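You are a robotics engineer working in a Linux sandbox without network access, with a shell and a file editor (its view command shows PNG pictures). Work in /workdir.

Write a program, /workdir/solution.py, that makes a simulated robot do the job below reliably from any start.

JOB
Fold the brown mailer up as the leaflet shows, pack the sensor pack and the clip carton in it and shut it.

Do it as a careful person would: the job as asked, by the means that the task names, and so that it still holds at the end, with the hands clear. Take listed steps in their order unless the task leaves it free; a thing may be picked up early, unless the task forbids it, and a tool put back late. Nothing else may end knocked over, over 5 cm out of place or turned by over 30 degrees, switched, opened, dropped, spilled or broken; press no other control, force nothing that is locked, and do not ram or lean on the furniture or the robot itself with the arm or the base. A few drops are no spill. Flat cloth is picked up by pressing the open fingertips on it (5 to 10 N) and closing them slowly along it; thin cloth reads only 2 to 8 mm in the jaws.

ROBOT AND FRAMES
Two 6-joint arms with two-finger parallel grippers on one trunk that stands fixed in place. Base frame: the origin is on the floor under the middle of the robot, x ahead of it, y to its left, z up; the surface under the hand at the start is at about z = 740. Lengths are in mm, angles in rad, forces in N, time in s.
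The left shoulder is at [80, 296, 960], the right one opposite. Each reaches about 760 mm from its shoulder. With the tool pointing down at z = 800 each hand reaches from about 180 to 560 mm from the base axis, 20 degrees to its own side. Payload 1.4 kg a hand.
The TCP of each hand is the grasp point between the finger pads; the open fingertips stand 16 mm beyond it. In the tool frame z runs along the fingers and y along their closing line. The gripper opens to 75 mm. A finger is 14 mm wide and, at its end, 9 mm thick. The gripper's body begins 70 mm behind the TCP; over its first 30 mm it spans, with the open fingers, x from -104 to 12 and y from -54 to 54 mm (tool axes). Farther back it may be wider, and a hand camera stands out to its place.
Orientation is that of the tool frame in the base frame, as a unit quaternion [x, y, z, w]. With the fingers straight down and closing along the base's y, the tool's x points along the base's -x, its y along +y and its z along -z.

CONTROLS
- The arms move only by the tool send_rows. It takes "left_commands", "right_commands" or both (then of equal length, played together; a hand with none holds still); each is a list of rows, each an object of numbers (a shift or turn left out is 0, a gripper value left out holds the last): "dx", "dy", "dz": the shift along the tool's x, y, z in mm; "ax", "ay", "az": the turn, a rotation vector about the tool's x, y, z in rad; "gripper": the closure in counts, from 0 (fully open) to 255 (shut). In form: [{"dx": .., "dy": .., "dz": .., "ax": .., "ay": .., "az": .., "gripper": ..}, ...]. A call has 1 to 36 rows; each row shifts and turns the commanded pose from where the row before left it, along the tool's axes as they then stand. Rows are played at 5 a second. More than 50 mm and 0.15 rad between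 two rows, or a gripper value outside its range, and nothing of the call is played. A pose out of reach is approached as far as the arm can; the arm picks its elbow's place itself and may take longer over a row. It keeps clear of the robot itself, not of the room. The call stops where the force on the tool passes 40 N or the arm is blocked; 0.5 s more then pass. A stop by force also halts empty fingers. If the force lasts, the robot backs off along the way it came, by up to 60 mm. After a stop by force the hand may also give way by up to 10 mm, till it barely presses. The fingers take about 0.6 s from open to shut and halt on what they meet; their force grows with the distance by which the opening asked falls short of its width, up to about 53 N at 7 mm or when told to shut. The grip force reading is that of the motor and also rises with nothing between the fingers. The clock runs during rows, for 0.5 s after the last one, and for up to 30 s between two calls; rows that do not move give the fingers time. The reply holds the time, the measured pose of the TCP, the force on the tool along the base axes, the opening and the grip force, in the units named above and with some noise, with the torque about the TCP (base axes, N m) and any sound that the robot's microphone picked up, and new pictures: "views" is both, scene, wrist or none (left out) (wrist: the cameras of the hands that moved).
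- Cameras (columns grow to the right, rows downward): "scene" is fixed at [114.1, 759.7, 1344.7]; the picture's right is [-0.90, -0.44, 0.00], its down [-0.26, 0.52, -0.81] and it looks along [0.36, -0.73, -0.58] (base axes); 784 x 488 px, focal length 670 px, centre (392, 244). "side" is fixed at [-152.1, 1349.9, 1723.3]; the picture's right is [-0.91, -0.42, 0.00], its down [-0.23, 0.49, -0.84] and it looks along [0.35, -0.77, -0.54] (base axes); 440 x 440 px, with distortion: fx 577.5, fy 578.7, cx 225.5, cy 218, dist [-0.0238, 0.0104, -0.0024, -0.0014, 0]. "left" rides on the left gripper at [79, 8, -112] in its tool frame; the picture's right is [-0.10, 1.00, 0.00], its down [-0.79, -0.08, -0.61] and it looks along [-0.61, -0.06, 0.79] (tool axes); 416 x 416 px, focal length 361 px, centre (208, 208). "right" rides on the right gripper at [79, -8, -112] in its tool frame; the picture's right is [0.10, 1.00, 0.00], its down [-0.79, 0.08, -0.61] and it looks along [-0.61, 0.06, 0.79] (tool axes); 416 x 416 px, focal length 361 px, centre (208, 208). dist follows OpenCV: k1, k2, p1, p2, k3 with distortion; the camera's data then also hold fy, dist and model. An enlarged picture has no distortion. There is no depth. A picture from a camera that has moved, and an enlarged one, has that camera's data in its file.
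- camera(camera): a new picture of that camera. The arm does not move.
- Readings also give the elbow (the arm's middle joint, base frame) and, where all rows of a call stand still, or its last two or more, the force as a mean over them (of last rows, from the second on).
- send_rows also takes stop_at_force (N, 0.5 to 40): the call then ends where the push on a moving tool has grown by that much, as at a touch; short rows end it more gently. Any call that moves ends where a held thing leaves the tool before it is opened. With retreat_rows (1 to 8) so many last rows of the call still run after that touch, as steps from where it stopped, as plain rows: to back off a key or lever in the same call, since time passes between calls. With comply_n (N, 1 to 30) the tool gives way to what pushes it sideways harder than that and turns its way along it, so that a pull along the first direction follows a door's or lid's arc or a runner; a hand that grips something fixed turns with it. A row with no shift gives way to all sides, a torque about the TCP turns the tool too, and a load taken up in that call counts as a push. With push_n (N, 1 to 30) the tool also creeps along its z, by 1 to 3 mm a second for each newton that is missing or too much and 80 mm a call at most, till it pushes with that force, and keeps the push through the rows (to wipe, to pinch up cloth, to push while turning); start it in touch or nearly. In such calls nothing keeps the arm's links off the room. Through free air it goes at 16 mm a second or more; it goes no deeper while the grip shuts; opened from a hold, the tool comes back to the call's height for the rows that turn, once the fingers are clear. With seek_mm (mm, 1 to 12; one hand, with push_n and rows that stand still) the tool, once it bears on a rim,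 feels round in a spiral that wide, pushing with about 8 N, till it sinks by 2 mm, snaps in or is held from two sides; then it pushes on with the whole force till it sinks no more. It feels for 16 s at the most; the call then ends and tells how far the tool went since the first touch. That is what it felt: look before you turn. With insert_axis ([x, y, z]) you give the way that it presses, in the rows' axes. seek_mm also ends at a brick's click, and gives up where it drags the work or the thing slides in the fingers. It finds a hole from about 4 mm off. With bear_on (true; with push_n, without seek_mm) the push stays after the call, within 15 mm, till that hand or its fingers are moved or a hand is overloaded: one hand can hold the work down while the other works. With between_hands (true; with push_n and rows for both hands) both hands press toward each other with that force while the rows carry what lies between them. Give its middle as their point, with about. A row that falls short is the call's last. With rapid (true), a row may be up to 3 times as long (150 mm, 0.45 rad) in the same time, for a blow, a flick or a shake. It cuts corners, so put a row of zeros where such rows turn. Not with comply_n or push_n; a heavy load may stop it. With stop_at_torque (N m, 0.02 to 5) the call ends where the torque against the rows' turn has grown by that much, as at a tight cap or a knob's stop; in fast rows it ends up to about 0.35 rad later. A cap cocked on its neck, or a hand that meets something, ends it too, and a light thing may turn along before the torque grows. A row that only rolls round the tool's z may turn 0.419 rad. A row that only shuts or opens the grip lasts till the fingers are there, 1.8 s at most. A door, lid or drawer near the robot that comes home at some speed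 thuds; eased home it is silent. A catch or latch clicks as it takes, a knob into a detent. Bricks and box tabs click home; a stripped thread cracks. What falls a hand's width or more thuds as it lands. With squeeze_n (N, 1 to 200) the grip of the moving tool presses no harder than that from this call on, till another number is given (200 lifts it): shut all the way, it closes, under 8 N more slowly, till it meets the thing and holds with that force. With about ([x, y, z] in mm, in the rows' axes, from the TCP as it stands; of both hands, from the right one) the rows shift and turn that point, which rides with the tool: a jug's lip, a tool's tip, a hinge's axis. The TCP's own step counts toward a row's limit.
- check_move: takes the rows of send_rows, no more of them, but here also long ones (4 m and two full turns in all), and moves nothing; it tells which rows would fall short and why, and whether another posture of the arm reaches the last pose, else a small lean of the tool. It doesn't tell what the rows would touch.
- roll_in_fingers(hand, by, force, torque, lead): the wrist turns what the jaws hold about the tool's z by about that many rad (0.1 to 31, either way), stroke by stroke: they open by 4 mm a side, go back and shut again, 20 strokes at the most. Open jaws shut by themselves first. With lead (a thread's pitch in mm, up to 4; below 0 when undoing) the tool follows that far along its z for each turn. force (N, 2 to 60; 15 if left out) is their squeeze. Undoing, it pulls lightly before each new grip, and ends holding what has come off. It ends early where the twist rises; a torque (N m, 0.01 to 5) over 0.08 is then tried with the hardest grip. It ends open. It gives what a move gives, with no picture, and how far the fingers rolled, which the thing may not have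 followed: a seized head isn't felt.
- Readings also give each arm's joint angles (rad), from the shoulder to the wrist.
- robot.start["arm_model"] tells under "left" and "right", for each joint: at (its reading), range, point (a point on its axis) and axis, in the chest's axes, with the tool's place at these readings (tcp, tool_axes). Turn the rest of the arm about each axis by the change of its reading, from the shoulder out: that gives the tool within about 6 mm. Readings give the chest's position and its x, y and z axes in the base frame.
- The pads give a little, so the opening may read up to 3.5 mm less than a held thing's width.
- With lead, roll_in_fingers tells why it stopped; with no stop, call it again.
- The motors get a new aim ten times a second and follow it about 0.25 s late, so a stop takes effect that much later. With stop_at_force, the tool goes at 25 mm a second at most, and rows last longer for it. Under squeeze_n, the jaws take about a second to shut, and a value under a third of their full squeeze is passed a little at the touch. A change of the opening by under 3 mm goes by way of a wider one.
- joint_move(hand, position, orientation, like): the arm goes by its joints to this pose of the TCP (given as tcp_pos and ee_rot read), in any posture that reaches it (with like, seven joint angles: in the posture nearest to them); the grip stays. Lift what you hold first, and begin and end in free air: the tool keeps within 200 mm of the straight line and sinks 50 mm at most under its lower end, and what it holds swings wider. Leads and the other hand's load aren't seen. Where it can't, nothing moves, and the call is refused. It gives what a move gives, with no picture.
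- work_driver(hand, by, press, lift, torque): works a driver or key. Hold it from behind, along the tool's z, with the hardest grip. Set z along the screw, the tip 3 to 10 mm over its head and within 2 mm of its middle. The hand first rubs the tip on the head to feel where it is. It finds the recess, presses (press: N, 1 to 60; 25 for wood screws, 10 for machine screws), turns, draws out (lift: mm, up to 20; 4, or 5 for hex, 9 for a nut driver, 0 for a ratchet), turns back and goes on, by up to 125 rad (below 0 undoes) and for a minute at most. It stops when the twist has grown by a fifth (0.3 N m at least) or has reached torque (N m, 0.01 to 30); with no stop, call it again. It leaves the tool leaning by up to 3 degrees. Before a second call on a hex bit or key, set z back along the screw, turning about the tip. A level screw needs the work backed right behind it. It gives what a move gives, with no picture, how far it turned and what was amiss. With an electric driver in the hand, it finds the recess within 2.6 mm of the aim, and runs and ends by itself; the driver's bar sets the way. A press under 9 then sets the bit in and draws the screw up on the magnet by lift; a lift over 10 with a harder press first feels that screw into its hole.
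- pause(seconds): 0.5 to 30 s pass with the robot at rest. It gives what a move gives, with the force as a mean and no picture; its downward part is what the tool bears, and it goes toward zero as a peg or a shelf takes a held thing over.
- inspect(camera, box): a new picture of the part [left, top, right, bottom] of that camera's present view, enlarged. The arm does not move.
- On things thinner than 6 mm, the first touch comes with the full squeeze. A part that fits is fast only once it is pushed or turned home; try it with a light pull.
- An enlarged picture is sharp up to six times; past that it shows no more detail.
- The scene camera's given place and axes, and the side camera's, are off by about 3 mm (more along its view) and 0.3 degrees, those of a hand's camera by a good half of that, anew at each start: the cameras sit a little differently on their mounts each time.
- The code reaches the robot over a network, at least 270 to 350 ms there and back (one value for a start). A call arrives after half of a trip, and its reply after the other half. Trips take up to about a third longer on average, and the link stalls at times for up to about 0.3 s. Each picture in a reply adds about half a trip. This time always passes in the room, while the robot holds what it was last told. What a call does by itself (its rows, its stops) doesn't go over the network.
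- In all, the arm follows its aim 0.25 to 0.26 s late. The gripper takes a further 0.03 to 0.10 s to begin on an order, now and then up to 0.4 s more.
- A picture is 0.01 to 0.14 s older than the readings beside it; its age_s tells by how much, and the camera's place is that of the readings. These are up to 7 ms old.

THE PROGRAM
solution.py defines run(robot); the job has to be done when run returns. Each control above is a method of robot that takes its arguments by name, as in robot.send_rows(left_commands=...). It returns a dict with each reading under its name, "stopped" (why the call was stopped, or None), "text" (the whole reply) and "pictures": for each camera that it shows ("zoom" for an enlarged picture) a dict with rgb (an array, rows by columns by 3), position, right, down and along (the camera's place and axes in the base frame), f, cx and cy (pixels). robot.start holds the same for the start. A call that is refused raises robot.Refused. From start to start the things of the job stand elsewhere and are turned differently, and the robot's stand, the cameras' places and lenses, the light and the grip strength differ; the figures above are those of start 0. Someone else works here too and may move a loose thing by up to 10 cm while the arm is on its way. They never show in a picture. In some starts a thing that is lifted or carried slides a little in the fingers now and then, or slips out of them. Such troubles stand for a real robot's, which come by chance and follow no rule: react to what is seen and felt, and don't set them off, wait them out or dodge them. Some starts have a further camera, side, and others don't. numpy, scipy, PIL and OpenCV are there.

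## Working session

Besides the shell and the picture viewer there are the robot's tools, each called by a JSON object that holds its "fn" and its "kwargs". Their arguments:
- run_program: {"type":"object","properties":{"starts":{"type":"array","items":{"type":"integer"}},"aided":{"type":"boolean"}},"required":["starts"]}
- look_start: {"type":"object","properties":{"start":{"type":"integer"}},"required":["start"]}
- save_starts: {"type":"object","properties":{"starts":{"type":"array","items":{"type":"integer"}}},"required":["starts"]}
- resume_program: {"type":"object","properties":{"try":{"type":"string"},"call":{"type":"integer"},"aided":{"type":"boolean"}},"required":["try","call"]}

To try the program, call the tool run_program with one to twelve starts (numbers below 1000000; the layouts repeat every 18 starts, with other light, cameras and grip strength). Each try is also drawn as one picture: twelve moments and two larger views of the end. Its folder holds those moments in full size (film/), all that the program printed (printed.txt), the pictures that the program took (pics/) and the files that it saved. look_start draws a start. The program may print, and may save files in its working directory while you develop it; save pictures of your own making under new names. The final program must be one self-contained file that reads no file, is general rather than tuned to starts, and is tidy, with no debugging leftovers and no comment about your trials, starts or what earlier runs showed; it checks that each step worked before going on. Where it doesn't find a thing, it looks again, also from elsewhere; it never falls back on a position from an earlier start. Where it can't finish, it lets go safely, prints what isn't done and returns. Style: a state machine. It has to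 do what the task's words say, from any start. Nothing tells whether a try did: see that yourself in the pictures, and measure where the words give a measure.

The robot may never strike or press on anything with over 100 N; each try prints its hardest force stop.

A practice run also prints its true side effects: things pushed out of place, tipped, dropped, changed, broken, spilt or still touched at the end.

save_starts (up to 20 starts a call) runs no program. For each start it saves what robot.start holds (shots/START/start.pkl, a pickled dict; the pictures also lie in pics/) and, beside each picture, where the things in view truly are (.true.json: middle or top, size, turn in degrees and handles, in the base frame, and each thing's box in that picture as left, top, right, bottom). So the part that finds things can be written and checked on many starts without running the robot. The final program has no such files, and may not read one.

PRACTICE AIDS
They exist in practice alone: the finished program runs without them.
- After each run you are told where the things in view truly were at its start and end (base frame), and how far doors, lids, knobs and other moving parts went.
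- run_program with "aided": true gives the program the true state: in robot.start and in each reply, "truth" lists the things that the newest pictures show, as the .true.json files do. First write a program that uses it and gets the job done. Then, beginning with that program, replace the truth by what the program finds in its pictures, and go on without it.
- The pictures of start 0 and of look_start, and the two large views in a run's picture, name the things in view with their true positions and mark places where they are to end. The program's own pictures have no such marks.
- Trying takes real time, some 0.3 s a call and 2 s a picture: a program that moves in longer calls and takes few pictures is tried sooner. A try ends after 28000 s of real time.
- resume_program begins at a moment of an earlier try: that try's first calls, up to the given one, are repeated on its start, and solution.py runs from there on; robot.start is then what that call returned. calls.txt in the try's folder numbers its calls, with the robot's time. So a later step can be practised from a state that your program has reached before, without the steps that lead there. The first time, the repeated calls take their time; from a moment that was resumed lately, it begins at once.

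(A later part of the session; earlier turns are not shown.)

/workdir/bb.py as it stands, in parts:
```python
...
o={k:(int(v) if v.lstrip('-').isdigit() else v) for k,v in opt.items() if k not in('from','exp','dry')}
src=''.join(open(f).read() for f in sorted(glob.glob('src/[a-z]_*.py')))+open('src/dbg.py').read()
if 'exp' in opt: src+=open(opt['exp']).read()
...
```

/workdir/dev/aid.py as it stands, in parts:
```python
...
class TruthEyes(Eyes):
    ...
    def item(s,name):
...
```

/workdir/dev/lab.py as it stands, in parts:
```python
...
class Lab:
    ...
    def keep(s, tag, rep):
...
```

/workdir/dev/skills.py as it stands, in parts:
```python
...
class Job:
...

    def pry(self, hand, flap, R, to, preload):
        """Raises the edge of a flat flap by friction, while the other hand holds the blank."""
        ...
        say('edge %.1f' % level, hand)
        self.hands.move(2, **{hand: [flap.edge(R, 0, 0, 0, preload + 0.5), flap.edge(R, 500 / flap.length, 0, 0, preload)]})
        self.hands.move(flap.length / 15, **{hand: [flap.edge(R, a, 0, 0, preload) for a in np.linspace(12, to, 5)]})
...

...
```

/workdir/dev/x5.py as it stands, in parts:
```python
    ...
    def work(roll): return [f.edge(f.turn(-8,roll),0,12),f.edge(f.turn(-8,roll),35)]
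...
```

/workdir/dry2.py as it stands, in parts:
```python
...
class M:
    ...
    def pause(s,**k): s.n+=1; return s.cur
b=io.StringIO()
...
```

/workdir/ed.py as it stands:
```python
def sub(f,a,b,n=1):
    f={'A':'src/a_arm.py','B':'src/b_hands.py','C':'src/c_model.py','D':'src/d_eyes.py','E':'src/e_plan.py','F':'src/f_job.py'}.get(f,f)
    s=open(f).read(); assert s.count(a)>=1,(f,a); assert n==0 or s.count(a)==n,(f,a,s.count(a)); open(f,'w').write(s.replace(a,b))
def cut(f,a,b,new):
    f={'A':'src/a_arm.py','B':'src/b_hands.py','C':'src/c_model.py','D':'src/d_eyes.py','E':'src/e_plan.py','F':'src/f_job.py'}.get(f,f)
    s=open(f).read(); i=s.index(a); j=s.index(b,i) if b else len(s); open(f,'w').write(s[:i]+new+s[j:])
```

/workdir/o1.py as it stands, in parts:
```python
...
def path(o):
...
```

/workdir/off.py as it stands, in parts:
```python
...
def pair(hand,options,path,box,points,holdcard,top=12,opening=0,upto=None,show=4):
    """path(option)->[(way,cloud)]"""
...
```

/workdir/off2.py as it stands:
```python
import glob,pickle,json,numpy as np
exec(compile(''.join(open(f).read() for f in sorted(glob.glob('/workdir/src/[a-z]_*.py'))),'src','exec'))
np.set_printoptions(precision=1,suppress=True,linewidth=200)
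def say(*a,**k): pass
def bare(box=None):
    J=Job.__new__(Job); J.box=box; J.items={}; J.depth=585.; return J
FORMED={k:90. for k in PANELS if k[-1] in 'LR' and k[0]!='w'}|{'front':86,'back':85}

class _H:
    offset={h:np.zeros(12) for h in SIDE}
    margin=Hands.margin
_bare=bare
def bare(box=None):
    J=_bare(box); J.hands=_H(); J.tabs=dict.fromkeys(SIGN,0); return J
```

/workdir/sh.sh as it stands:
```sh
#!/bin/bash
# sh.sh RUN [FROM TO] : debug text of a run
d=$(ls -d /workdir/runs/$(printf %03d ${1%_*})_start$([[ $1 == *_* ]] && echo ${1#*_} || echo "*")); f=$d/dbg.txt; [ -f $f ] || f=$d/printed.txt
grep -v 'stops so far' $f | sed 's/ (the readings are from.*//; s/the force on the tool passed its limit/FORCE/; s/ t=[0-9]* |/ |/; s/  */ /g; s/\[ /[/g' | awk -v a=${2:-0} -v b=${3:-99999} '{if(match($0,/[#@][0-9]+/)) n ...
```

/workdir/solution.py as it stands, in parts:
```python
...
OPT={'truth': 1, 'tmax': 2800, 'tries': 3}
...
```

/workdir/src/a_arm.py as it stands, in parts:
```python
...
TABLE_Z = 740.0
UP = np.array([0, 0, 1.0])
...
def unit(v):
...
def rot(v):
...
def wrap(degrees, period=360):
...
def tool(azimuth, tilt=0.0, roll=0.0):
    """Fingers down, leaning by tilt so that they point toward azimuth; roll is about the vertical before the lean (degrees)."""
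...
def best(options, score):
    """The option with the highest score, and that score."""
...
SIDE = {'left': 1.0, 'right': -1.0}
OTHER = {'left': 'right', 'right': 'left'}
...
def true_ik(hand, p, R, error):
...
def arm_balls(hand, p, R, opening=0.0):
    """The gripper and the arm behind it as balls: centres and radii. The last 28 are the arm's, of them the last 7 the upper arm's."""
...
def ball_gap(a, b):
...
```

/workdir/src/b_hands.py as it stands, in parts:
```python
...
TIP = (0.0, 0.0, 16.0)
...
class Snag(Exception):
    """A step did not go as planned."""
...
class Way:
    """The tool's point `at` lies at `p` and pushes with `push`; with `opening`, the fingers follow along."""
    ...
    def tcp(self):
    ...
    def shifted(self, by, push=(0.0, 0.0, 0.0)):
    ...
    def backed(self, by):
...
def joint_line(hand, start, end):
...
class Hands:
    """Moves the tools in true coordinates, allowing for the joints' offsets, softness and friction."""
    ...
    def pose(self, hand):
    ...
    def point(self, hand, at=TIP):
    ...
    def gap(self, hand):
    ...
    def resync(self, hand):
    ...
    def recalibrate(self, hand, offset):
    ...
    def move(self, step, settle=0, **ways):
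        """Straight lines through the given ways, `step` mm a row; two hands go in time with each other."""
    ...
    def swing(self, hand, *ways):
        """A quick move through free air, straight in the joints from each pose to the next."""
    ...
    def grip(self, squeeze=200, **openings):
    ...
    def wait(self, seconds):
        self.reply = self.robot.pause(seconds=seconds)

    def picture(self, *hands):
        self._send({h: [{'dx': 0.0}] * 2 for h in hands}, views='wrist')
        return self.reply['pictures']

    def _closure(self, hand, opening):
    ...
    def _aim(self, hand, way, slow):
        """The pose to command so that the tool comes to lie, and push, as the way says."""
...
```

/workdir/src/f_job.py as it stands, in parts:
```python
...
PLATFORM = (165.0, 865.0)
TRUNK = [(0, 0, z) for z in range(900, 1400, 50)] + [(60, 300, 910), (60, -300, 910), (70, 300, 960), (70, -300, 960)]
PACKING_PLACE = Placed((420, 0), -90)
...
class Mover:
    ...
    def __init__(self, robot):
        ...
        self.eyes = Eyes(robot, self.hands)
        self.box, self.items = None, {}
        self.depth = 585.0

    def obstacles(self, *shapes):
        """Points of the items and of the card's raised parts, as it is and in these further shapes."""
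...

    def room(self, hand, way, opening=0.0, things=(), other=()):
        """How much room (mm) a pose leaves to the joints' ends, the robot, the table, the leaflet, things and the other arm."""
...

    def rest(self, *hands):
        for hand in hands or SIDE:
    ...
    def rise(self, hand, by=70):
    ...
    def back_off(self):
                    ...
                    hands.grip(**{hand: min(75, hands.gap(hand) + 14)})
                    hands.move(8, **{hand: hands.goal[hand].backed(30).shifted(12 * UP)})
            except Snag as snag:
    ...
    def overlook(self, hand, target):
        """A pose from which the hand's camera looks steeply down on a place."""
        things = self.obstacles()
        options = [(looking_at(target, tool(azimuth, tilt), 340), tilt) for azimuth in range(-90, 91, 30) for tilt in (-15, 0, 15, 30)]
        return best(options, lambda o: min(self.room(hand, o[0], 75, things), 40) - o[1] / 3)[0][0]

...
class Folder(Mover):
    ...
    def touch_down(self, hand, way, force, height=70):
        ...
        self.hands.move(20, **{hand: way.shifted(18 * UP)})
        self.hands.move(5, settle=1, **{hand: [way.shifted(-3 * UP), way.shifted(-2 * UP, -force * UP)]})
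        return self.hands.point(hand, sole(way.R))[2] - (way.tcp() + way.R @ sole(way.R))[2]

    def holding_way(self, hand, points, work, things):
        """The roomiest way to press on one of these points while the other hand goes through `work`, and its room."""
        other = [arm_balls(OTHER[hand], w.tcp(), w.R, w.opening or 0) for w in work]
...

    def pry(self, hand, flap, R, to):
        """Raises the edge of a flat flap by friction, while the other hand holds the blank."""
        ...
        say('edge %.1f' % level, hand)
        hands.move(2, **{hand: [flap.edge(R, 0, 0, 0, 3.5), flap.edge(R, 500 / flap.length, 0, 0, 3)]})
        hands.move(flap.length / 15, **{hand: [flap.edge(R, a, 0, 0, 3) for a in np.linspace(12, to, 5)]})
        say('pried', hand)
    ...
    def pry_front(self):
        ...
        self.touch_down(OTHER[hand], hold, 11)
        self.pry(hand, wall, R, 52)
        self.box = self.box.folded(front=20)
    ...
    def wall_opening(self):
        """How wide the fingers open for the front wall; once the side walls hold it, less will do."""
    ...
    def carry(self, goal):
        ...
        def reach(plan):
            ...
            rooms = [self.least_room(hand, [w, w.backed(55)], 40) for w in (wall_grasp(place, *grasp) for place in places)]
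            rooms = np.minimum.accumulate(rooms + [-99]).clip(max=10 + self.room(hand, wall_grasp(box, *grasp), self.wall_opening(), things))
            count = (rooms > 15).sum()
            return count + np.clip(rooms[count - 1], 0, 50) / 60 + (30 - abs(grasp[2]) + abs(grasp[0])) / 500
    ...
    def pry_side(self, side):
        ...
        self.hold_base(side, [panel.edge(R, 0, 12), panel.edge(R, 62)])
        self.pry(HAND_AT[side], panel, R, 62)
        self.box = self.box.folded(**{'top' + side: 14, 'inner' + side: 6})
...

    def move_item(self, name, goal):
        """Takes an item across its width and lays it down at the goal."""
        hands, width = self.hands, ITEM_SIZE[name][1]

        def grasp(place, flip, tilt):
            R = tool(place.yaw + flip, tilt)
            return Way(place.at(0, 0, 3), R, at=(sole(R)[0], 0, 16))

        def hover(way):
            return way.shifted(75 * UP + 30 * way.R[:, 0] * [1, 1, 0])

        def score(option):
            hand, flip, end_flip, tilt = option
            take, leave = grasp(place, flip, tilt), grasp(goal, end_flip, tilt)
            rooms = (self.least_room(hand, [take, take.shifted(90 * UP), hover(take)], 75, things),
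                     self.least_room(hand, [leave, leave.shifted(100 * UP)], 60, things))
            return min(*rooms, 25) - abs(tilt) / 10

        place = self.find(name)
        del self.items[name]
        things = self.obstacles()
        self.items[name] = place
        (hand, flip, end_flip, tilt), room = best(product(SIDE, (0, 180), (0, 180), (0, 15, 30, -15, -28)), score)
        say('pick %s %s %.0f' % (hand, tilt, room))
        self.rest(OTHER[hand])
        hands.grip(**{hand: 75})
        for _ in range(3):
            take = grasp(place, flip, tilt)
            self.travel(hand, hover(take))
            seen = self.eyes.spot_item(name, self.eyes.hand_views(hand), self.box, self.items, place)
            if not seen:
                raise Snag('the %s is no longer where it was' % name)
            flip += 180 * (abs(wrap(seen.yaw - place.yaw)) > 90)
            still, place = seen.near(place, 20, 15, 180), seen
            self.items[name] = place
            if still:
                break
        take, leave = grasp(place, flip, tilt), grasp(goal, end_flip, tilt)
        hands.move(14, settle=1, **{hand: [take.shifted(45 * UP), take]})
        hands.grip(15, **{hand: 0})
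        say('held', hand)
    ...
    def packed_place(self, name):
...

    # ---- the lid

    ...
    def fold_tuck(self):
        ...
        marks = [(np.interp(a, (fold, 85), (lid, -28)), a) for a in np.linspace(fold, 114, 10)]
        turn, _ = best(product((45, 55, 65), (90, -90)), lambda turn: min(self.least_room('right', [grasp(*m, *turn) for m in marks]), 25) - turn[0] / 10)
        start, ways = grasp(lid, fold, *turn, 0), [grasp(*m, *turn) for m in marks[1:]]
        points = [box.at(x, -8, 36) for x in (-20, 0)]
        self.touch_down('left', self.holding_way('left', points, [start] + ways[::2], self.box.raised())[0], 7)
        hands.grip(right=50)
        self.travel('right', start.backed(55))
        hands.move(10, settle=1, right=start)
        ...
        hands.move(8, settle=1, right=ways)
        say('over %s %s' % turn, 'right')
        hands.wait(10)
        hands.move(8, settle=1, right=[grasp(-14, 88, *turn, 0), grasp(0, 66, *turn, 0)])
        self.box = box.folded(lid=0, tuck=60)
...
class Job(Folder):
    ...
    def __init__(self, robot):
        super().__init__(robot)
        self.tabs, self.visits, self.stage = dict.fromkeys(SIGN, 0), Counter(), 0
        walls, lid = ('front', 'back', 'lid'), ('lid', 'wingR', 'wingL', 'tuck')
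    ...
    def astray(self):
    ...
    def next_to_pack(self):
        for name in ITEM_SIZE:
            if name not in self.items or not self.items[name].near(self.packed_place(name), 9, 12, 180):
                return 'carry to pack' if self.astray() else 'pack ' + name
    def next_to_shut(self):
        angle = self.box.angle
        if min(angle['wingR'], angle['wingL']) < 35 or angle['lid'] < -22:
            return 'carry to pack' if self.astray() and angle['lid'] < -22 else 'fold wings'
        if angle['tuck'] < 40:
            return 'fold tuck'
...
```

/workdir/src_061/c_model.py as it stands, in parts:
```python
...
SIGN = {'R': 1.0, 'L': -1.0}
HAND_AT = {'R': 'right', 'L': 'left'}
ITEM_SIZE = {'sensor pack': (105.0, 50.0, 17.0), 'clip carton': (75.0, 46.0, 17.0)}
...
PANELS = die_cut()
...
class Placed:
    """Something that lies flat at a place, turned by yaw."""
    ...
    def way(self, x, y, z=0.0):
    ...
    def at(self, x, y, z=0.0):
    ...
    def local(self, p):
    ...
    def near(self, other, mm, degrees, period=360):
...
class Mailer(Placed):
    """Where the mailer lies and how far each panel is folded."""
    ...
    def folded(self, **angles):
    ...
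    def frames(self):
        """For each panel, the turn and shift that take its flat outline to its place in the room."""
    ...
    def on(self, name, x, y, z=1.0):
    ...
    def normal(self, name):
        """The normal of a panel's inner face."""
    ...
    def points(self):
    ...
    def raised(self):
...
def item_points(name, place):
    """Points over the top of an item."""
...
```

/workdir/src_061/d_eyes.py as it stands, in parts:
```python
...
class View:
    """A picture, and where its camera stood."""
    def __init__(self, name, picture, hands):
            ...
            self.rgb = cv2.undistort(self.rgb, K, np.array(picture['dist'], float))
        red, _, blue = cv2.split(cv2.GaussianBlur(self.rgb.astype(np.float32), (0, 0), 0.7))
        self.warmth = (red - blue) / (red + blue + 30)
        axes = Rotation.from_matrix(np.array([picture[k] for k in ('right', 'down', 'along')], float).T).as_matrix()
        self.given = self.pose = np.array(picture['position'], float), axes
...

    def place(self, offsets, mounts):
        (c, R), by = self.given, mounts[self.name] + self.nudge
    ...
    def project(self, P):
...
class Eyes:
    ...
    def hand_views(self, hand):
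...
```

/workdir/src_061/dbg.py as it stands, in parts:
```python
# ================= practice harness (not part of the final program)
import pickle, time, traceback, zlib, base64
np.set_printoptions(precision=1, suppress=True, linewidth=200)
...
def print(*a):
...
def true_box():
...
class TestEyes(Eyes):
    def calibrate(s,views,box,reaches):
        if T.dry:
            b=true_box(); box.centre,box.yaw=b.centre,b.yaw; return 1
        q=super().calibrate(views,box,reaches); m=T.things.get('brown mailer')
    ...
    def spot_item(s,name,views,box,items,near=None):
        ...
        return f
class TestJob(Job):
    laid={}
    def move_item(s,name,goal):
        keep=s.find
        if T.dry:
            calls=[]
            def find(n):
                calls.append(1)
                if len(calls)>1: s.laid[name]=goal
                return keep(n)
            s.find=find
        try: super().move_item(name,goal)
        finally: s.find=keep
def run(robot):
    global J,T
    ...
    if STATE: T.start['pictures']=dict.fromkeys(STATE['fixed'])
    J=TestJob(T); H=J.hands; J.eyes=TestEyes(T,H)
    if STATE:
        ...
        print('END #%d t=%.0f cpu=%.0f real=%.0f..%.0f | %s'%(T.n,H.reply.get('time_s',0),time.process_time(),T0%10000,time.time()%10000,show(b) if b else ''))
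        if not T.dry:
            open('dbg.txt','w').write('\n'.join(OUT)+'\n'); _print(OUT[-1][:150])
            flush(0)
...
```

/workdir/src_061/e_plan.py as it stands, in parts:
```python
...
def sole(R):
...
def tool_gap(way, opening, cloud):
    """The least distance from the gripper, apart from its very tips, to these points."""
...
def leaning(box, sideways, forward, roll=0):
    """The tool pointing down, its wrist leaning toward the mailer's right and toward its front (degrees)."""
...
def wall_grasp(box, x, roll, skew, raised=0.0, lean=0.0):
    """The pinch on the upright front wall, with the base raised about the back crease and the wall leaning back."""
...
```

```bash
cd /workdir; python3 tr.py 62_14 307 311 right; echo; ./sh.sh 62_21 | grep -m1 -B2 -A3 "force on\|FORCE" | cut -c1-140; n=$(grep -m1 -o ">>#[0-9]* stopped" runs/062_start21/dbg.txt | tr -dc 0-9); python3 tr.py 62_21 $((n-3)) $((n+2)) left; for r in 6 12 18; do ./sh.sh 62_$r | sed -n '/PRY FRONT/,/RAISE FRONT/p' | grep -v holder | cut -c1-125 | sed 's/ | [0-9,-]* / /'; done
```

```text
308 r 304,-335,945 g55 F-0,1,-1 | box 392,104,741 y177 t0
309 r 363,170,856 g56 F-3,-6,1 | box 331,343,741 y175 t0
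310 r 380,172,801 g56 F-1,-2,1 | box 337,356,742 y178 t1
311 r 379,169,786 g0 F-4,-4,-0 | box 338,395,776 y178 t36

@329 FOLD EARS R | 423,2,-90 f=88 b=79 lid=-41 beR=-19 beL=-17
 #336 ear [55.4 42.7 18.6] err[-2.9 5.5 2.5] F[0.7 -1.3 0.5] g0 | 426,4,-88 f=79 b=74 lid=-41 beR=153 beL=-17
 >>#337 stopped (left hand): FORCE at 40 N
 #342 ear [55.2 -88.1 16.4] err[-7.1 -12.3 0.4] F[-0.5 0.1 0.7] g0 | 420,37,-63 f=88 b=69 lid=-42 feR=4 beR=80 beL=-12
@362 CARRY TO PACK | 420,37,-62 f=88 b=70 lid=-42 feR=4 beR=80 beL=-15
 #362 carry left [-40, 0, 0] 12.0 
334 l 417,55,761 g69 F0,0,15 | box 423,-1,741 y-90 t0
335 l 417,55,761 g69 F0,0,13 | box 426,1,741 y-88 t0
336 l 416,55,761 g69 F1,1,15 | box 426,1,741 y-88 t0
337 l 417,55,758 g69 F0,-0,0 | box 427,1,741 y-87 t0
338 l 417,55,757 g69 F0,0,0 | box 432,1,741 y-82 t0
339 l 417,55,757 g69 F0,1,0 | box 432,1,741 y-82 t0
@109 PRY FRONT WALL 
 #109 plan left 35 [-18, 90, 0] 31 41 
 #109 plan left -35 [35, 90, 0] 33 42 
 #116 edge -0.3 [38.8 -110.1 -0.3] err[1.9 0.6 -0. ] F[1.5 -8.1 2.3] g0 
 #118 pried [29.9 -67.6 41.4] err[-6.7 20.9 -3.9] F[1.5 -0.7 -0.4] g0 f=6
@137 PRY FRONT WALL f=6
 #137 plan left 35 [-18, 90, 0] 31 41 
 #137 plan left -35 [35, 90, 0] 33 41 
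 >>#140 stopped in row 11 (right hand): the arm was blocked (hand on something outside); the commanded pose is now the measur
pry front wall: the arm was stopped: stopped in row 11 (right hand): the arm was blocked (hand on something outside); the com
@156 PRY FRONT WALL f=6
 #156 plan left 35 [-18, 90, 0] 31 41 
 #156 plan left -35 [35, 90, 0] 33 42 
 #163 edge -0.3 [36.1 -111.9 -0.6] err[1.1 -0.6 -0.2] F[0.6 -7.8 3.9] g0 f=6
 #165 pried [36.2 -87. 41. ] err[1.2 2.1 -4.2] F[0.8 -2.8 0.1] g0 f=56
@184 RAISE FRONT WALL f=25
@140 PRY FRONT WALL 
 #140 plan left -35 [-18, 90, 0] 31 39 
 #140 plan right -35 [-18, 90, -20] 5 -21 
 #140 plan left -55 [18, 90, 0] 27 41 
 #147 edge -0.0 [-32. -111. -0.8] err[3. 0.3 -0.8] F[0.8 -6.4 2.7] g0 
 #149 pried [-42.6 -64.2 42.5] err[-7.6 24.9 -3. ] F[0.4 -0.9 0.1] g0 
@168 PRY FRONT WALL 
 #168 plan left -35 [-18, 90, 0] 31 39 
 #168 plan right -35 [-18, 90, -20] 5 -21 
 #168 plan left -55 [18, 90, 0] 27 41 
 #175 edge -0.2 [-29.2 -111.1 -0.5] err[3.9 0.8 -0.4] F[0.1 -4.8 2.1] g0 f=2
 #177 pried [-40.7 -65.2 42.9] err[-8. 25.2 -2.5] F[-0.5 -0.2 -0.8] g0 f=5
@196 PRY FRONT WALL f=5
 #196 plan left -35 [-18, 90, 0] 31 38 
 #196 plan right -35 [-18, 90, -20] 2 -20 
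 #196 plan left -55 [18, 90, 0] 28 40 
 #203 edge -0.3 [-32.3 -112.8 -0.8] err[2.7 -1.5 -0.4] F[-0.6 -6.1 3.2] g0 f=5
 #205 pried [-33.4 -86.1 42.8] err[1.6 3. -2.4] F[2.9 -4.2 0.4] g0 f=57
@224 RAISE FRONT WALL f=25
@136 PRY FRONT WALL 
 #136 plan left -35 [-8, 90, 0] 33 50 
 #136 plan left -35 [35, 90, 0] 33 49 
 >>#139 stopped in row 11 (right hand): the arm was blocked (hand on something outside); the commanded pose is now the measur
pry front wall: the arm was stopped: stopped in row 11 (right hand): the arm was blocked (hand on something outside); the com
@155 PRY FRONT WALL 
 #155 plan left -35 [-8, 90, 0] 33 50 
 #155 plan left -35 [35, 90, 0] 33 49 
 #162 edge -0.2 [-31.9 -110.4 -0.2] err[3.1 0.9 0.1] F[-0.2 -6.7 3.4] g0 
 #164 pried [-30.9 -93.9 40.6] err[3.2 -4.6 -4.7] F[0.1 -4.9 -0.7] g0 f=45
@183 RAISE FRONT WALL f=18
```

```bash
cd /workdir; python3 - <<'E'
from ed import *
cut('F','    def room(self, hand','    def rest(self','''    def clearance(self, hand, way, opening=0.0, things=(), other=()):
        """How far (mm) an arm in this pose stays from the robot, the table, the leaflet, things and the other arm."""
        C, r = arm_balls(hand, way.tcp(), way.R, opening)
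        off_tip = np.linalg.norm(C - way.tcp() - way.R @ TIP, axis=1) > 42 + opening / 5
        gaps = [(np.hypot(np.maximum(C[:, 0] - PLATFORM[0], 0), np.maximum(C[:, 2] - PLATFORM[1], 0)) - r).min(),
                (cdist(C[:-28], np.vstack([TRUNK, C[-7:]])).min(1) - r[:-28]).min() - 62,
                2 * (C[:, 2] - r - TABLE_Z)[off_tip].min(),
                (self.depth + 10 + 0.3 * (C[:, 2] - TABLE_Z) - C[:, 0] - r).min()]
        if len(things):
            gaps += [2 * tool_gap(way, opening, things), (cdist(C[-28:-7], things).min(1) - r[-28:-7]).min()]
            if hand in self.load:
                gaps.append(cdist(way.tcp() + self.load[hand] @ way.R.T, things).min())
        return min(gaps + [ball_gap((C, r), balls) - 5 for balls in other])

    def room(self, hand, way, *surroundings):
        """The lesser of the clearance and of the way left to the joints' ends."""
        margin = 250 * self.hands.margin(hand, way)
        if margin < 0:
            return margin - 100
        return min(margin, self.clearance(hand, way, *surroundings)) + min(margin, 60) / 30 - 2

    def least_room(self, hand, ways, *surroundings):
        return min(self.room(hand, way, *surroundings) for way in ways)

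    def lifted(self, hand, way, height, along):
        """A pose over this one, or back along the tool from it, leaning as far as the wrist needs to at that height."""
        back, radial = unit(UP - along * way.R[:, 2]), unit((way.tcp() - (60, 300 * SIDE[hand], 0)) * [1, 1, 0])
        tip = way.tcp() + way.R @ TIP
        tip = tip + max(0, TABLE_Z + height - tip[2]) / back[2] * back
        options = [(Way(tip, rot(np.radians(lean) * np.cross(radial, UP)) @ way.R), lean) for lean in (0, 12, 24, 36)]
        return best(options, lambda o: min(self.hands.margin(hand, o[0]), 0.03) - o[1] / 1000)[0][0]

    def travel(self, hand, way):
        """Brings a hand to a pose by the shortest route that, but for its ends, stays well clear of the work and the other arm."""
        hands = self.hands
        if hands.margin(hand, way) < -0.1:
            raise Snag('the %s hand cannot reach there' % hand)
        start, other = hands.goal[hand].shifted(0), hands.goal[OTHER[hand]]
        around = hands.gap(hand), self.obstacles(), [arm_balls(OTHER[hand], other.tcp(), other.R, hands.gap(OTHER[hand]))]
        ends = [(w.tcp(), self.clearance(hand, w, *around)) for w in (start, way)]

        def spare(pose):
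            wanted = min([35] + [gap + 0.25 * np.linalg.norm(pose.tcp() - p) for p, gap in ends])
            return self.clearance(hand, pose, *around) - wanted + 250 * min(0, hands.margin(hand, pose))

        found = []
        for height, along in [(0, 0)] + list(product((90, 130, 170, 210, 250), (0, 3))):
            route = [self.lifted(hand, w, height, along) for w in (start, way) if height] + [way]
            found.append((min(spare(w) for a, b in zip([start] + route, route) for w in joint_line(hand, a, b)), route))
            if found[-1][0] > -4:
                break
        score, route = max(found, key=lambda pair: pair[0])
        say('tight %s %.0f' % (hand, score), when=score < -14)
        hands.swing(hand, *route)

''')
sub('F','self.box, self.items = None, {}','self.box, self.items, self.load = None, {}, {}')
sub('F',"hands.move(8, **{hand: hands.goal[hand].backed(30).shifted(12 * UP)})","self.rise(hand, max(25, TABLE_Z + 90 - hands.point(hand)[2]))")
sub('B','''        self.reply = self.robot.pause(seconds=seconds)
''','''        self.reply = self.robot.pause(seconds=seconds)
        if self.reply['stopped']:
            for hand in SIDE:
                self.resync(hand)
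            raise Snag('the arm was stopped: %s' % self.reply['stopped'])
''')
sub('F','''        self.hands.move(5, settle=1, **{hand: [way.shifted(-3 * UP), way.shifted(-2 * UP, -force * UP)]})
''','''        try:
            self.hands.move(5, settle=1, **{hand: [way.shifted(-3 * UP), way.shifted(-2 * UP, -force * UP)]})
        except Snag:
            self.hands.move(5, settle=1, **{hand: way.shifted(-2 * UP, -0.75 * force * UP)})
''')
sub('F','def pry(self, hand, flap, R, to):','def pry(self, hand, flap, R, to, preload):')
sub('F',"[flap.edge(R, 0, 0, 0, 3.5), flap.edge(R, 500 / flap.length, 0, 0, 3)]","[flap.edge(R, 0, 0, 0, preload + 0.5), flap.edge(R, 500 / flap.length, 0, 0, preload)]")
sub('F',"[flap.edge(R, a, 0, 0, 3) for a in np.linspace(12, to, 5)]","[flap.edge(R, a, 0, 0, f) for a, f in np.linspace((12, preload), (to, 3), 5)]")
sub('F',"self.pry(hand, wall, R, 52)","self.pry(hand, wall, R, 52, (3, 4.2, 5)[self.visits['pry front wall'] % 3])")
sub('F',"self.pry(HAND_AT[side], panel, R, 62)","self.pry(HAND_AT[side], panel, R, 62, (4, 3)[self.visits['pry side ' + side] % 2])")
sub('F',"        self.depth = 585.0\n","        self.depth, self.tabs, self.visits = 585.0, dict.fromkeys(SIGN, 0), Counter()\n")
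sub('F',"self.tabs, self.visits, self.stage = dict.fromkeys(SIGN, 0), Counter(), 0","self.stage = 0")
sub('F','''        things = self.obstacles()
        things = things[box.local(things)[:, 1] > (40 if box.angle['back'] < 50 else -35)]
''','''        things = self.obstacles()
        behind = box.local(things)[:, 1]
''')
sub('F','''            rooms = np.minimum.accumulate(rooms + [-99]).clip(max=10 + self.room(hand, wall_grasp(box, *grasp), self.wall_opening(), things))
''','''            first = (self.clearance(hand, wall_grasp(box, *grasp), self.wall_opening(), things[behind > y]) + more for y, more in ((-35, 12), (60, -12)))
            rooms = np.minimum.accumulate(rooms + [-99]).clip(max=min(first))
''')
cut('F','    def move_item(self','    # ---- the lid','''    def move_item(self, name, goal):
        """Takes an item across its width and lays it down at the goal."""
        hands, width, place = self.hands, ITEM_SIZE[name][1], self.items[name]

        def grasp(place, flip, tilt):
            R = tool(place.yaw + flip, tilt)
            return Way(place.at(0, 0, 7), R, at=(sole(R)[0], 0, 16))

        def hover(way):
            return way.shifted(70 * UP + 30 * way.R[:, 0] * [1, 1, 0])

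        def score(option):
            hand, flip, end_flip, tilt = option
            take, leave = grasp(place, flip, tilt), grasp(goal, end_flip, tilt)
            rooms = (self.least_room(hand, [take, take.shifted(70 * UP), hover(take)], 75, things),
                     self.least_room(hand, [leave, leave.shifted(78 * UP)], width + 7, things))
            return min(*rooms, 25) - abs(tilt) / 10

        things = np.vstack([self.box.raised()] + [item_points(*item) for item in self.items.items() if item[0] != name])
        (hand, flip, end_flip, tilt), room = best(product(SIDE, (0, 180), (0, 180), (0, 8, 18, 30, -15, -28)), score)
        say('pick %s %s %.0f' % (hand, tilt, room))
        self.rest(OTHER[hand])
        hands.grip(**{hand: 75})
        for _ in range(3):
            self.travel(hand, hover(grasp(place, flip, tilt)))
            seen = self.eyes.spot_item(name, self.eyes.hand_views(hand), self.box, self.items, place)
            if not seen:
                raise Snag('the %s is no longer where it was' % name)
            flip += 180 * (abs(wrap(seen.yaw - place.yaw)) > 90)
            still, place = seen.near(place, 20, 15, 180), seen
            self.items[name] = place
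            if still:
                break
        take, leave = grasp(place, flip, tilt), grasp(goal, end_flip, tilt).shifted(2 * UP)
        hands.move(14, settle=1, **{hand: [take.shifted(40 * UP), take]})
        hands.grip(15, **{hand: 0})
        say('held', hand)
        if abs(hands.gap(hand) - width) > 7:
            raise Snag('the fingers missed the %s' % name)
        self.load[hand] = (item_points(name, self.items.pop(name)) - 17 * UP - take.tcp()) @ take.R
        try:
            hands.move(20, **{hand: take.shifted(70 * UP)})
            self.travel(hand, leave.shifted(76 * UP))
            if abs(hands.gap(hand) - width) > 7:
                raise Snag('the %s slipped out' % name)
        except Snag:
            if hands.gap(hand) > width - 7 and hands.reply[hand + '_grip_force'] > 5:
                self.travel(hand, take.shifted(60 * UP))
                hands.move(12, **{hand: take})
            raise
        finally:
            del self.load[hand]
            self.items[name] = Placed(hands.point(hand), place.yaw)
        self.items[name] = goal
        hands.move(8, settle=2, **{hand: leave.shifted(66 * UP)})
        hands.move(10, settle=1, **{hand: leave})
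        hands.grip(**{hand: width + 7})
        say('laid', hand)
        self.rise(hand, 76)

    def park(self, name):
        """Lays an item aside, clear of the blank and of the hands' work."""
        s = np.sign(self.find(name).centre[1])
        things = np.vstack([item_points(*item) for item in self.items.items() if item[0] != name] + [self.box.points()])
        spots = [Placed((x, s * y), 0) for x in (370, 410, 450, 490) for y in (410, 435, 460)]
        self.move_item(name, best(spots, lambda p: min(cdist(item_points(name, p), things).min(), 90) - np.hypot(*(p.centre[:2] - (410, 410 * s))) / 4)[0])
        self.find(name)

    def packed(self, name):
        """Whether the item lies in the box, clear of the places of the wings and the tuck flap."""
        corners = self.box.local(item_points(name, self.items[name]))[:, :2] if name in self.items else np.inf
        return (np.abs(corners - np.array([0, 4])) < (65, 39.5)).all()

    def pack(self, name):
        self.find(name)
        self.move_item(name, Placed(self.box.at(0, 1), self.box.yaw, TABLE_Z + (2 if name == 'sensor pack' else 19)))
        self.find(name)

''')
sub('F',"if name not in self.items or not self.items[name].near(self.packed_place(name), 9, 12, 180):","if not self.packed(name):")
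sub('F','''        if min(angle['wingR'], angle['wingL']) < 35 or angle['lid'] < -22:
            return 'carry to pack' if self.astray() and angle['lid'] < -22 else 'fold wings'
''','''        if angle['lid'] < 15 and not self.box.near(Placed(PACKING_PLACE.at(0, -12), PACKING_PLACE.yaw), 32, 9):
            return 'carry to pack'
        if min(angle['wingR'], angle['wingL']) < 35 or angle['lid'] < -22:
            return 'fold wings'
''')
sub('F','''        turn, _ = best(product((45, 55, 65), (90, -90)), lambda turn: min(self.least_room('right', [grasp(*m, *turn) for m in marks]), 25) - turn[0] / 10)
''','''        turn, _ = best(product((45, 55, 65), (90, -90)), lambda turn: min(
            self.least_room('right', [grasp(*marks[0], *turn).backed(45)] + [grasp(*m, *turn) for m in marks]), 25) - turn[0] / 10)
''')
sub('F',"self.travel('right', start.backed(55))","self.travel('right', start.backed(45))")
sub('off2.py','J.hands=_H();','J.hands=_H(); J.load={};')
sub('src/dbg.py',"""            b=true_box(); box.centre,box.yaw=b.centre,b.yaw; return 1""","""            b=true_box(); box.centre,box.yaw=b.centre,b.yaw; k=int(os.environ.get('OFF',0))
            for h in SIDE: s.hands.recalibrate(h,k*np.r_[0,-.01,-.007,-.07,0,0,-16,0,0,0,0,0])
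            return 1""")
sub('src/dbg.py','import pickle, time,','import os, pickle, time,')
sub('src/dbg.py','class TestJob(Job):','''MARG={}; _aim=Hands._aim
def aim(s,hand,way,slow):
    if T.dry and MARKS: k=MARKS[max(MARKS)]['state'],hand[0]; MARG[k]=min(MARG.get(k,9),s.margin(hand,way))
    return _aim(s,hand,way,slow)
Hands._aim=aim
class TestJob(Job):''')
sub('src/dbg.py','''        keep=s.find
        if T.dry:
            calls=[]
            def find(n):
                calls.append(1)
                if len(calls)>1: s.laid[name]=goal
                return keep(n)
            s.find=find
        try: super().move_item(name,goal)
        finally: s.find=keep
''','''        super().move_item(name,goal); s.laid[name]=goal
''')
sub('src/dbg.py',"        if not T.dry:\n            open('dbg.txt'","        if T.dry: print('margins',' '.join('%s/%s=%.2f'%(*k,v) for k,v in MARG.items() if v<.02))\n        else:\n            open('dbg.txt'")
sub('src/dbg.py',"    J=TestJob(T); H=J.hands;","    if 'px' in OPT: PACKING_PLACE.centre[0]=OPT['px']\n    J=TestJob(T); H=J.hands;")
E
for px in 420 405; do python3 bb.py truth=1 px=$px; for o in 1 -1; do (OFF=$o python3 dry2.py $((o+6)) | grep -v "holder\|^@" > v/o$o.txt; grep -h "pick\|carry" v/dry$((o+6)).txt | tr -d '\n' >> v/o$o.txt ) & done; wait; cat v/o1.txt; echo; cat v/o-1.txt; echo; done
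```

```text
== dry 7
!!gap 287 8 [412. 177. 781.] [336.  93. 722.]
!!gap 288 8 [412. 177. 781.] [350. 113. 775.]
END #742 t=0 cpu=19 real=5469..5488 | 340,151,-169 
margins 
  #81 pick left 0 25    #113 pick right 0 25    #195 carry left [-40, 180, 0] 11.8    #309 carry left [-40, 180, 0] 10.6    #331 carry left [-40, 0, 0] 11.8    #554 pick left 0 22    #586 pick right 8 24  
== dry 5
END #742 t=0 cpu=20 real=5469..5489 | 372,-50,-70 
margins 
  #81 pick left 0 25    #113 pick right 0 25    #195 carry right [40, 0, 0] 11.8    #309 carry right [40, 0, -15] 10.7    #331 carry left [-40, 0, 0] 11.8    #554 pick left 0 22    #586 pick right 0 25  
== dry 7
!!gap 287 8 [412. 177. 781.] [336.  93. 722.]
!!gap 288 8 [412. 177. 781.] [350. 113. 775.]
END #742 t=0 cpu=19 real=5490..5509 | 340,151,-169 
margins 
  #81 pick left 0 25    #113 pick right 0 25    #195 carry left [-40, 180, 0] 11.8    #309 carry left [-40, 180, 0] 10.5    #331 carry left [-40, 0, 0] 11.8    #554 pick left 0 22    #586 pick right 0 25  
== dry 5
END #742 t=0 cpu=21 real=5490..5510 | 372,-50,-70 
margins 
  #81 pick left 0 25    #113 pick right 0 25    #195 carry right [40, 0, 0] 11.8    #309 carry right [40, 0, -15] 10.7    #331 carry left [-40, 0, 0] 11.8    #554 pick left 0 22    #586 pick right 0 25  
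```

```bash
cd /workdir; python3 - <<'E'
import pickle,glob,numpy as np
O=[]
for f in sorted(glob.glob('runs/06[12]_*/marks.pkl')):
    m=pickle.load(open(f,'rb')); O.append(m[max(m)]['offset'])
pickle.dump(O,open('v/offs.pkl','wb'))
np.set_printoptions(precision=1,suppress=True,linewidth=150)
for h in ('left','right'):
    A=np.array([o[h] for o in O]); A[:,:6]*=57.3; print(h,A[:,:9].min(0),A[:,:9].max(0))
from ed import *
sub('src/dbg.py',"MARG[k]=min(MARG.get(k,9),s.margin(hand,way))","MARG[k]=min(MARG.get(k,9),s.margin(hand,way) if 'alloff' not in OPT or s.margin(hand,way)>.3 or not slow else min(true_ik(hand,way.tcp(),way.R,np.array(o[hand]))[1] for o in OFFS))")
sub('src/dbg.py',"MARG={};","OFFS=os.path.exists('/workdir/v/offs.pkl') and pickle.load(open('/workdir/v/offs.pkl','rb')); MARG={};")
E
for px in 420 405; do python3 bb.py truth=1 px=$px alloff=1; for o in 7 5; do (python3 dry2.py $o | grep "margins" > v/o$o.txt ) & done; wait; cat v/o7.txt v/o5.txt; done
```

```text
left [ -0.9  -1.3  -0.4  -5.6  -3.1  -3.9 -17.7  -6.2  -4.9] [ 0.5  0.1  0.7  3.5  1.9  4.3 15.9  7.3  2.1]
right [ -0.4  -1.1  -0.7  -3.5  -1.3  -2.8 -14.8  -4.   -3.7] [ 0.6 -0.1  0.4  3.9  2.2  4.9 16.1  4.7  1.7]
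margins carry to pack/l=-0.00 fold tuck/r=0.02
margins fold tuck/r=0.02
margins carry to pack/l=-0.00 fold tuck/r=0.00
margins carry to pack/r=0.02 fold tuck/r=0.00
```

```bash
cd /workdir; python3 - <<'E'
exec(open('/workdir/off2.py').read())
np.set_printoptions(precision=2)
M=pickle.load(open('runs/062_start9/marks.pkl','rb'))[720]; box=Mailer(*M['box']); off=np.array(M['offset']['right']); print(np.degrees(off[:6]),off[6:9])
def grasp(lid, fold, lean, roll, load=1.0):
    shape = box.folded(lid=lid, tuck=fold)
    turn = rot(np.radians(box.angle['back'] - 90 + lid + fold) * box.way(1, 0))
    return Way(shape.on('tuck', 20 + (lean - 45) / 3, 233), turn @ leaning(box, lean, 0, roll), -load * fold / 90 * shape.normal('lid'))
lid, fold = box.angle['lid'], box.angle['tuck']
marks = [(np.interp(a, (fold, 85), (lid, -28)), a) for a in np.linspace(fold, 114, 10)]
for lean in (35,45,55,65,75):
  for roll in (90,-90):
    ws=[grasp(*marks[0],lean,roll).backed(45),grasp(*marks[0],lean,roll).backed(25)]+[grasp(*m,lean,roll) for m in marks[::3]]
    r=[true_ik('right',w.tcp(),w.R,off) for w in ws]; print(lean,roll,np.array([x[1] for x in r]),r[0][0])
E
```

```text
[-0.15 -0.46 -0.16 -2.09 -1.29  0.16] [-4.69 -2.36 -0.81]
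35 90 [-0.25 -0.18 -0.13  0.86  0.89  0.29] [ 0.39  1.13  0.24  1.76  0.95 -1.13]
35 -90 [-0.    0.1   0.15  0.14  0.22  0.28] [0.26 0.96 0.74 1.54 0.95 1.84]
45 90 [-0.17  0.04  0.13  0.94  0.86  0.24] [ 0.32  1.15  0.24  1.71  0.78 -1.16]
45 -90 [0.2  0.21 0.15 0.16 0.24 0.3 ] [0.21 0.87 1.02 1.34 0.78 1.81]
55 90 [0.2  0.31 0.38 0.75 0.84 0.21] [ 0.26  0.88  0.86  1.33  0.62 -1.18]
55 -90 [0.28 0.21 0.13 0.16 0.25 0.35] [0.16 0.84 1.21 1.17 0.61 1.78]
65 90 [0.41 0.42 0.43 0.56 0.66 0.22] [ 0.2   0.8   1.12  1.12  0.45 -1.18]
65 -90 [0.28 0.18 0.06 0.12 0.24 0.4 ] [0.13 0.85 1.36 1.   0.44 1.78]
75 90 [0.25 0.26 0.28 0.37 0.45 0.23] [ 0.15  0.76  1.34  0.87  0.28 -1.13]
75 -90 [ 0.22  0.05 -0.15 -0.01  0.17  0.4 ] [0.11 0.87 1.49 0.78 0.27 1.84]
```

```bash
cd /workdir; grep -h -o "over [0-9]* -*90" runs/06[12]_*/dbg.txt | sort | uniq -c; python3 - <<'E'
from ed import *
cut('F',"        turn, _ = best(product((45, 55, 65)","        points = [box.at(x, -8, 36)",'''        lean, _ = best((45, 50, 55, 65), lambda lean: min(
            self.least_room('right', [grasp(*marks[0], lean).backed(45)] + [grasp(*m, lean) for m in marks]), 15) - lean / 10)
        start, ways = grasp(lid, fold, lean, 0), [grasp(*m, lean) for m in marks[1:]]
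''')
sub('F',"def grasp(lid, fold, lean, roll, load=1.0):","def grasp(lid, fold, lean, load=1.0):")
sub('F',"turn @ leaning(box, lean, 0, roll), -load","turn @ leaning(box, lean, 0, 90), -load")
sub('F',"say('over %s %s' % turn, 'right')","say('over %s' % lean, 'right')")
sub('F',"[grasp(-14, 88, *turn, 0), grasp(0, 66, *turn, 0)]","[grasp(-14, 88, lean, 0), grasp(0, 66, lean, 0)]")
E
python3 bb.py truth=1 dry=9
python3 - <<'E'
import pickle,glob,collections
c=collections.Counter(); k=collections.Counter()
for f in sorted(glob.glob('/workdir/runs/06[012]_*/looks*.pkl')):
    for l in pickle.load(open(f,'rb')):
        k[l['kind']]+=1
        if l['kind']=='box' and l['panels']: c[l['state']]+=1
print(k,c)
E
du -shc runs/06[012]_*/looks*.pkl | tail -1; df -h /workdir | tail -1
```

```text
      1 over 45 -90
      7 over 45 90
== dry 9
@110 PRY FRONT WALL
  #110 holder -5  
  #110 holder -22  
@138 RAISE FRONT WALL
  #138 holder -22  
@415 ROLL SIDE R
  #424 ear holder 30  
@483 ROLL SIDE L
  #492 ear holder 30  
@607 FOLD TUCK
  #607 holder 13  
@691 PRESS LID
END #710 t=0 cpu=25 real=5605..5629 | 396,-50,-159 
margins 
Counter({'box': 472, 'item': 340, 'cal': 22}) Counter({'carry to pack': 41, 'pry front wall': 34, 'fold ears L': 32, 'fold ears R': 30, 'roll side R': 25, 'pack sensor pack': 22, 'raise front wall': 21, 'carry to fold': 21, 'fold back wall': 21, 'lean lid back': 21, 'fold front wall': 21, 'square walls R': 19, 'pry side R': 19, 'pry side L': 11, 'roll side L': 11, 'pack clip carton': 10, 'lower lid': 10, 'fold tuck': 9, 'fold wings': 8, 'tuck in': 7, 'press lid': 7, 'square walls L': 3})
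967M	total
/dev/vda        252G  3.9G   78G   5% /
```

```bash
cd /workdir; mkdir -p v/L; cat > lk.py <<'E'
"""offline looks: index(), load(key), draw(views,boxes)"""
exec(open('/workdir/off2.py').read())
import os,sys,time
def index(pat='runs/0[6-9]*_*/looks*.pkl'):
    I=pickle.load(open('v/L/index.pkl','rb')) if os.path.exists('v/L/index.pkl') else {}
    done=I.setdefault('files',set())
    for f in sorted(glob.glob(pat)):
        if f in done: continue
        done.add(f); r=f.split('/')[1].replace('start','').lstrip('0')
        for i,l in enumerate(pickle.load(open(f,'rb'))):
            if l['kind']=='cal': continue
            k='%s@%d'%(r,l['n'])+('' if l['kind']=='box' else l['name'][0]); pickle.dump(l,open('v/L/%s.pkl'%k,'wb'))
            I[k]=(l['kind'],l.get('state') or l.get('name'),bool(l.get('truth')))
    pickle.dump(I,open('v/L/index.pkl','wb')); I=dict(I); del I['files']; return I
def mkview(d):
    v=View.__new__(View); v.name,v.f,v.centre,v.pose,v.given,v.opening,v.q=(d[k] for k in('name','f','centre','pose','given','opening','q'))
    v.rgb=cv2.imdecode(np.frombuffer(d['png'],np.uint8),1); v.nudge=np.zeros(6); v.prepare(); return v
def load(k):
    l=pickle.load(open('v/L/%s.pkl'%k,'rb')); l['views']=[mkview(d) for d in l['views']]
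    for n in ('prior','box','truebox')+('truth',)*(l['kind']=='box'):
        if l.get(n): l[n]=Mailer(*l[n])
    P=lambda v:v and Placed(v[0],v[1],v[0][2])
    l['items']={k:P(v) for k,v in l['items'].items()}
    if l['kind']=='item': l['near']=P(l['near']); l['truth']={k:P(v) for k,v in l['truth'].items()}
    return l
def wire(v,box,col,im,z=1):
    for name,(R,t) in box.frames().items():
        c=v.project(t+np.insert(PANELS[name][3],2,1,1)@R.T); cv2.polylines(im,[np.round(16*(z*c-.5)).astype(np.int32)],True,col,1,cv2.LINE_AA,4)
def tile(ims,cols,f='v/a.png',h=None):
    h=h or ims[0].shape[0]; ims=[cv2.resize(i,(round(i.shape[1]*h/i.shape[0]),h),interpolation=cv2.INTER_AREA) for i in ims]
    rows=[np.hstack(ims[i:i+cols]) for i in range(0,len(ims),cols)]; w=max(r.shape[1] for r in rows)
    cv2.imwrite(f,np.vstack([np.pad(r,((0,0),(0,w-r.shape[1]),(0,0))) for r in rows])[...,::-1])
E
python3 - <<'E'
from ed import *
sub('D','''        red, _, blue = cv2.split(cv2.GaussianBlur(self.rgb.astype(np.float32), (0, 0), 0.7))
        self.warmth = (red - blue) / (red + blue + 30)
''','''        self.prepare()
''')
sub('D','''    def place(self, offsets, mounts):''','''    def prepare(self):
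        red, green, blue = cv2.split(cv2.GaussianBlur(self.rgb.astype(np.float32), (0, 0), 0.7))
        self.warmth = (red - blue) / (red + blue + 30)
        self.shade = np.log(red + green + blue + 30)

    def place(self, offsets, mounts):''')
E
python3 - <<'E'
exec(open('/workdir/lk.py').read())
I=index(); ims=[]
for st,run in (('fold ears L','62_7'),('fold tuck','62_17'),('tuck in','62_12')):
    k=[k for k,v in I.items() if v[1]==st and k.startswith(run+'@')][0]; l=load(k); print(k,[v.name for v in l['views']])
    ims+=[v.rgb for v in l['views'][:4]]
tile(ims,4,h=380)
E
```

```text
62_7@395 ['left', 'left', 'right', 'right', 'scene', 'side']
62_17@733 ['left', 'left', 'right', 'right', 'scene', 'side']
62_12@843 ['left', 'left', 'right', 'right', 'scene', 'side']
```

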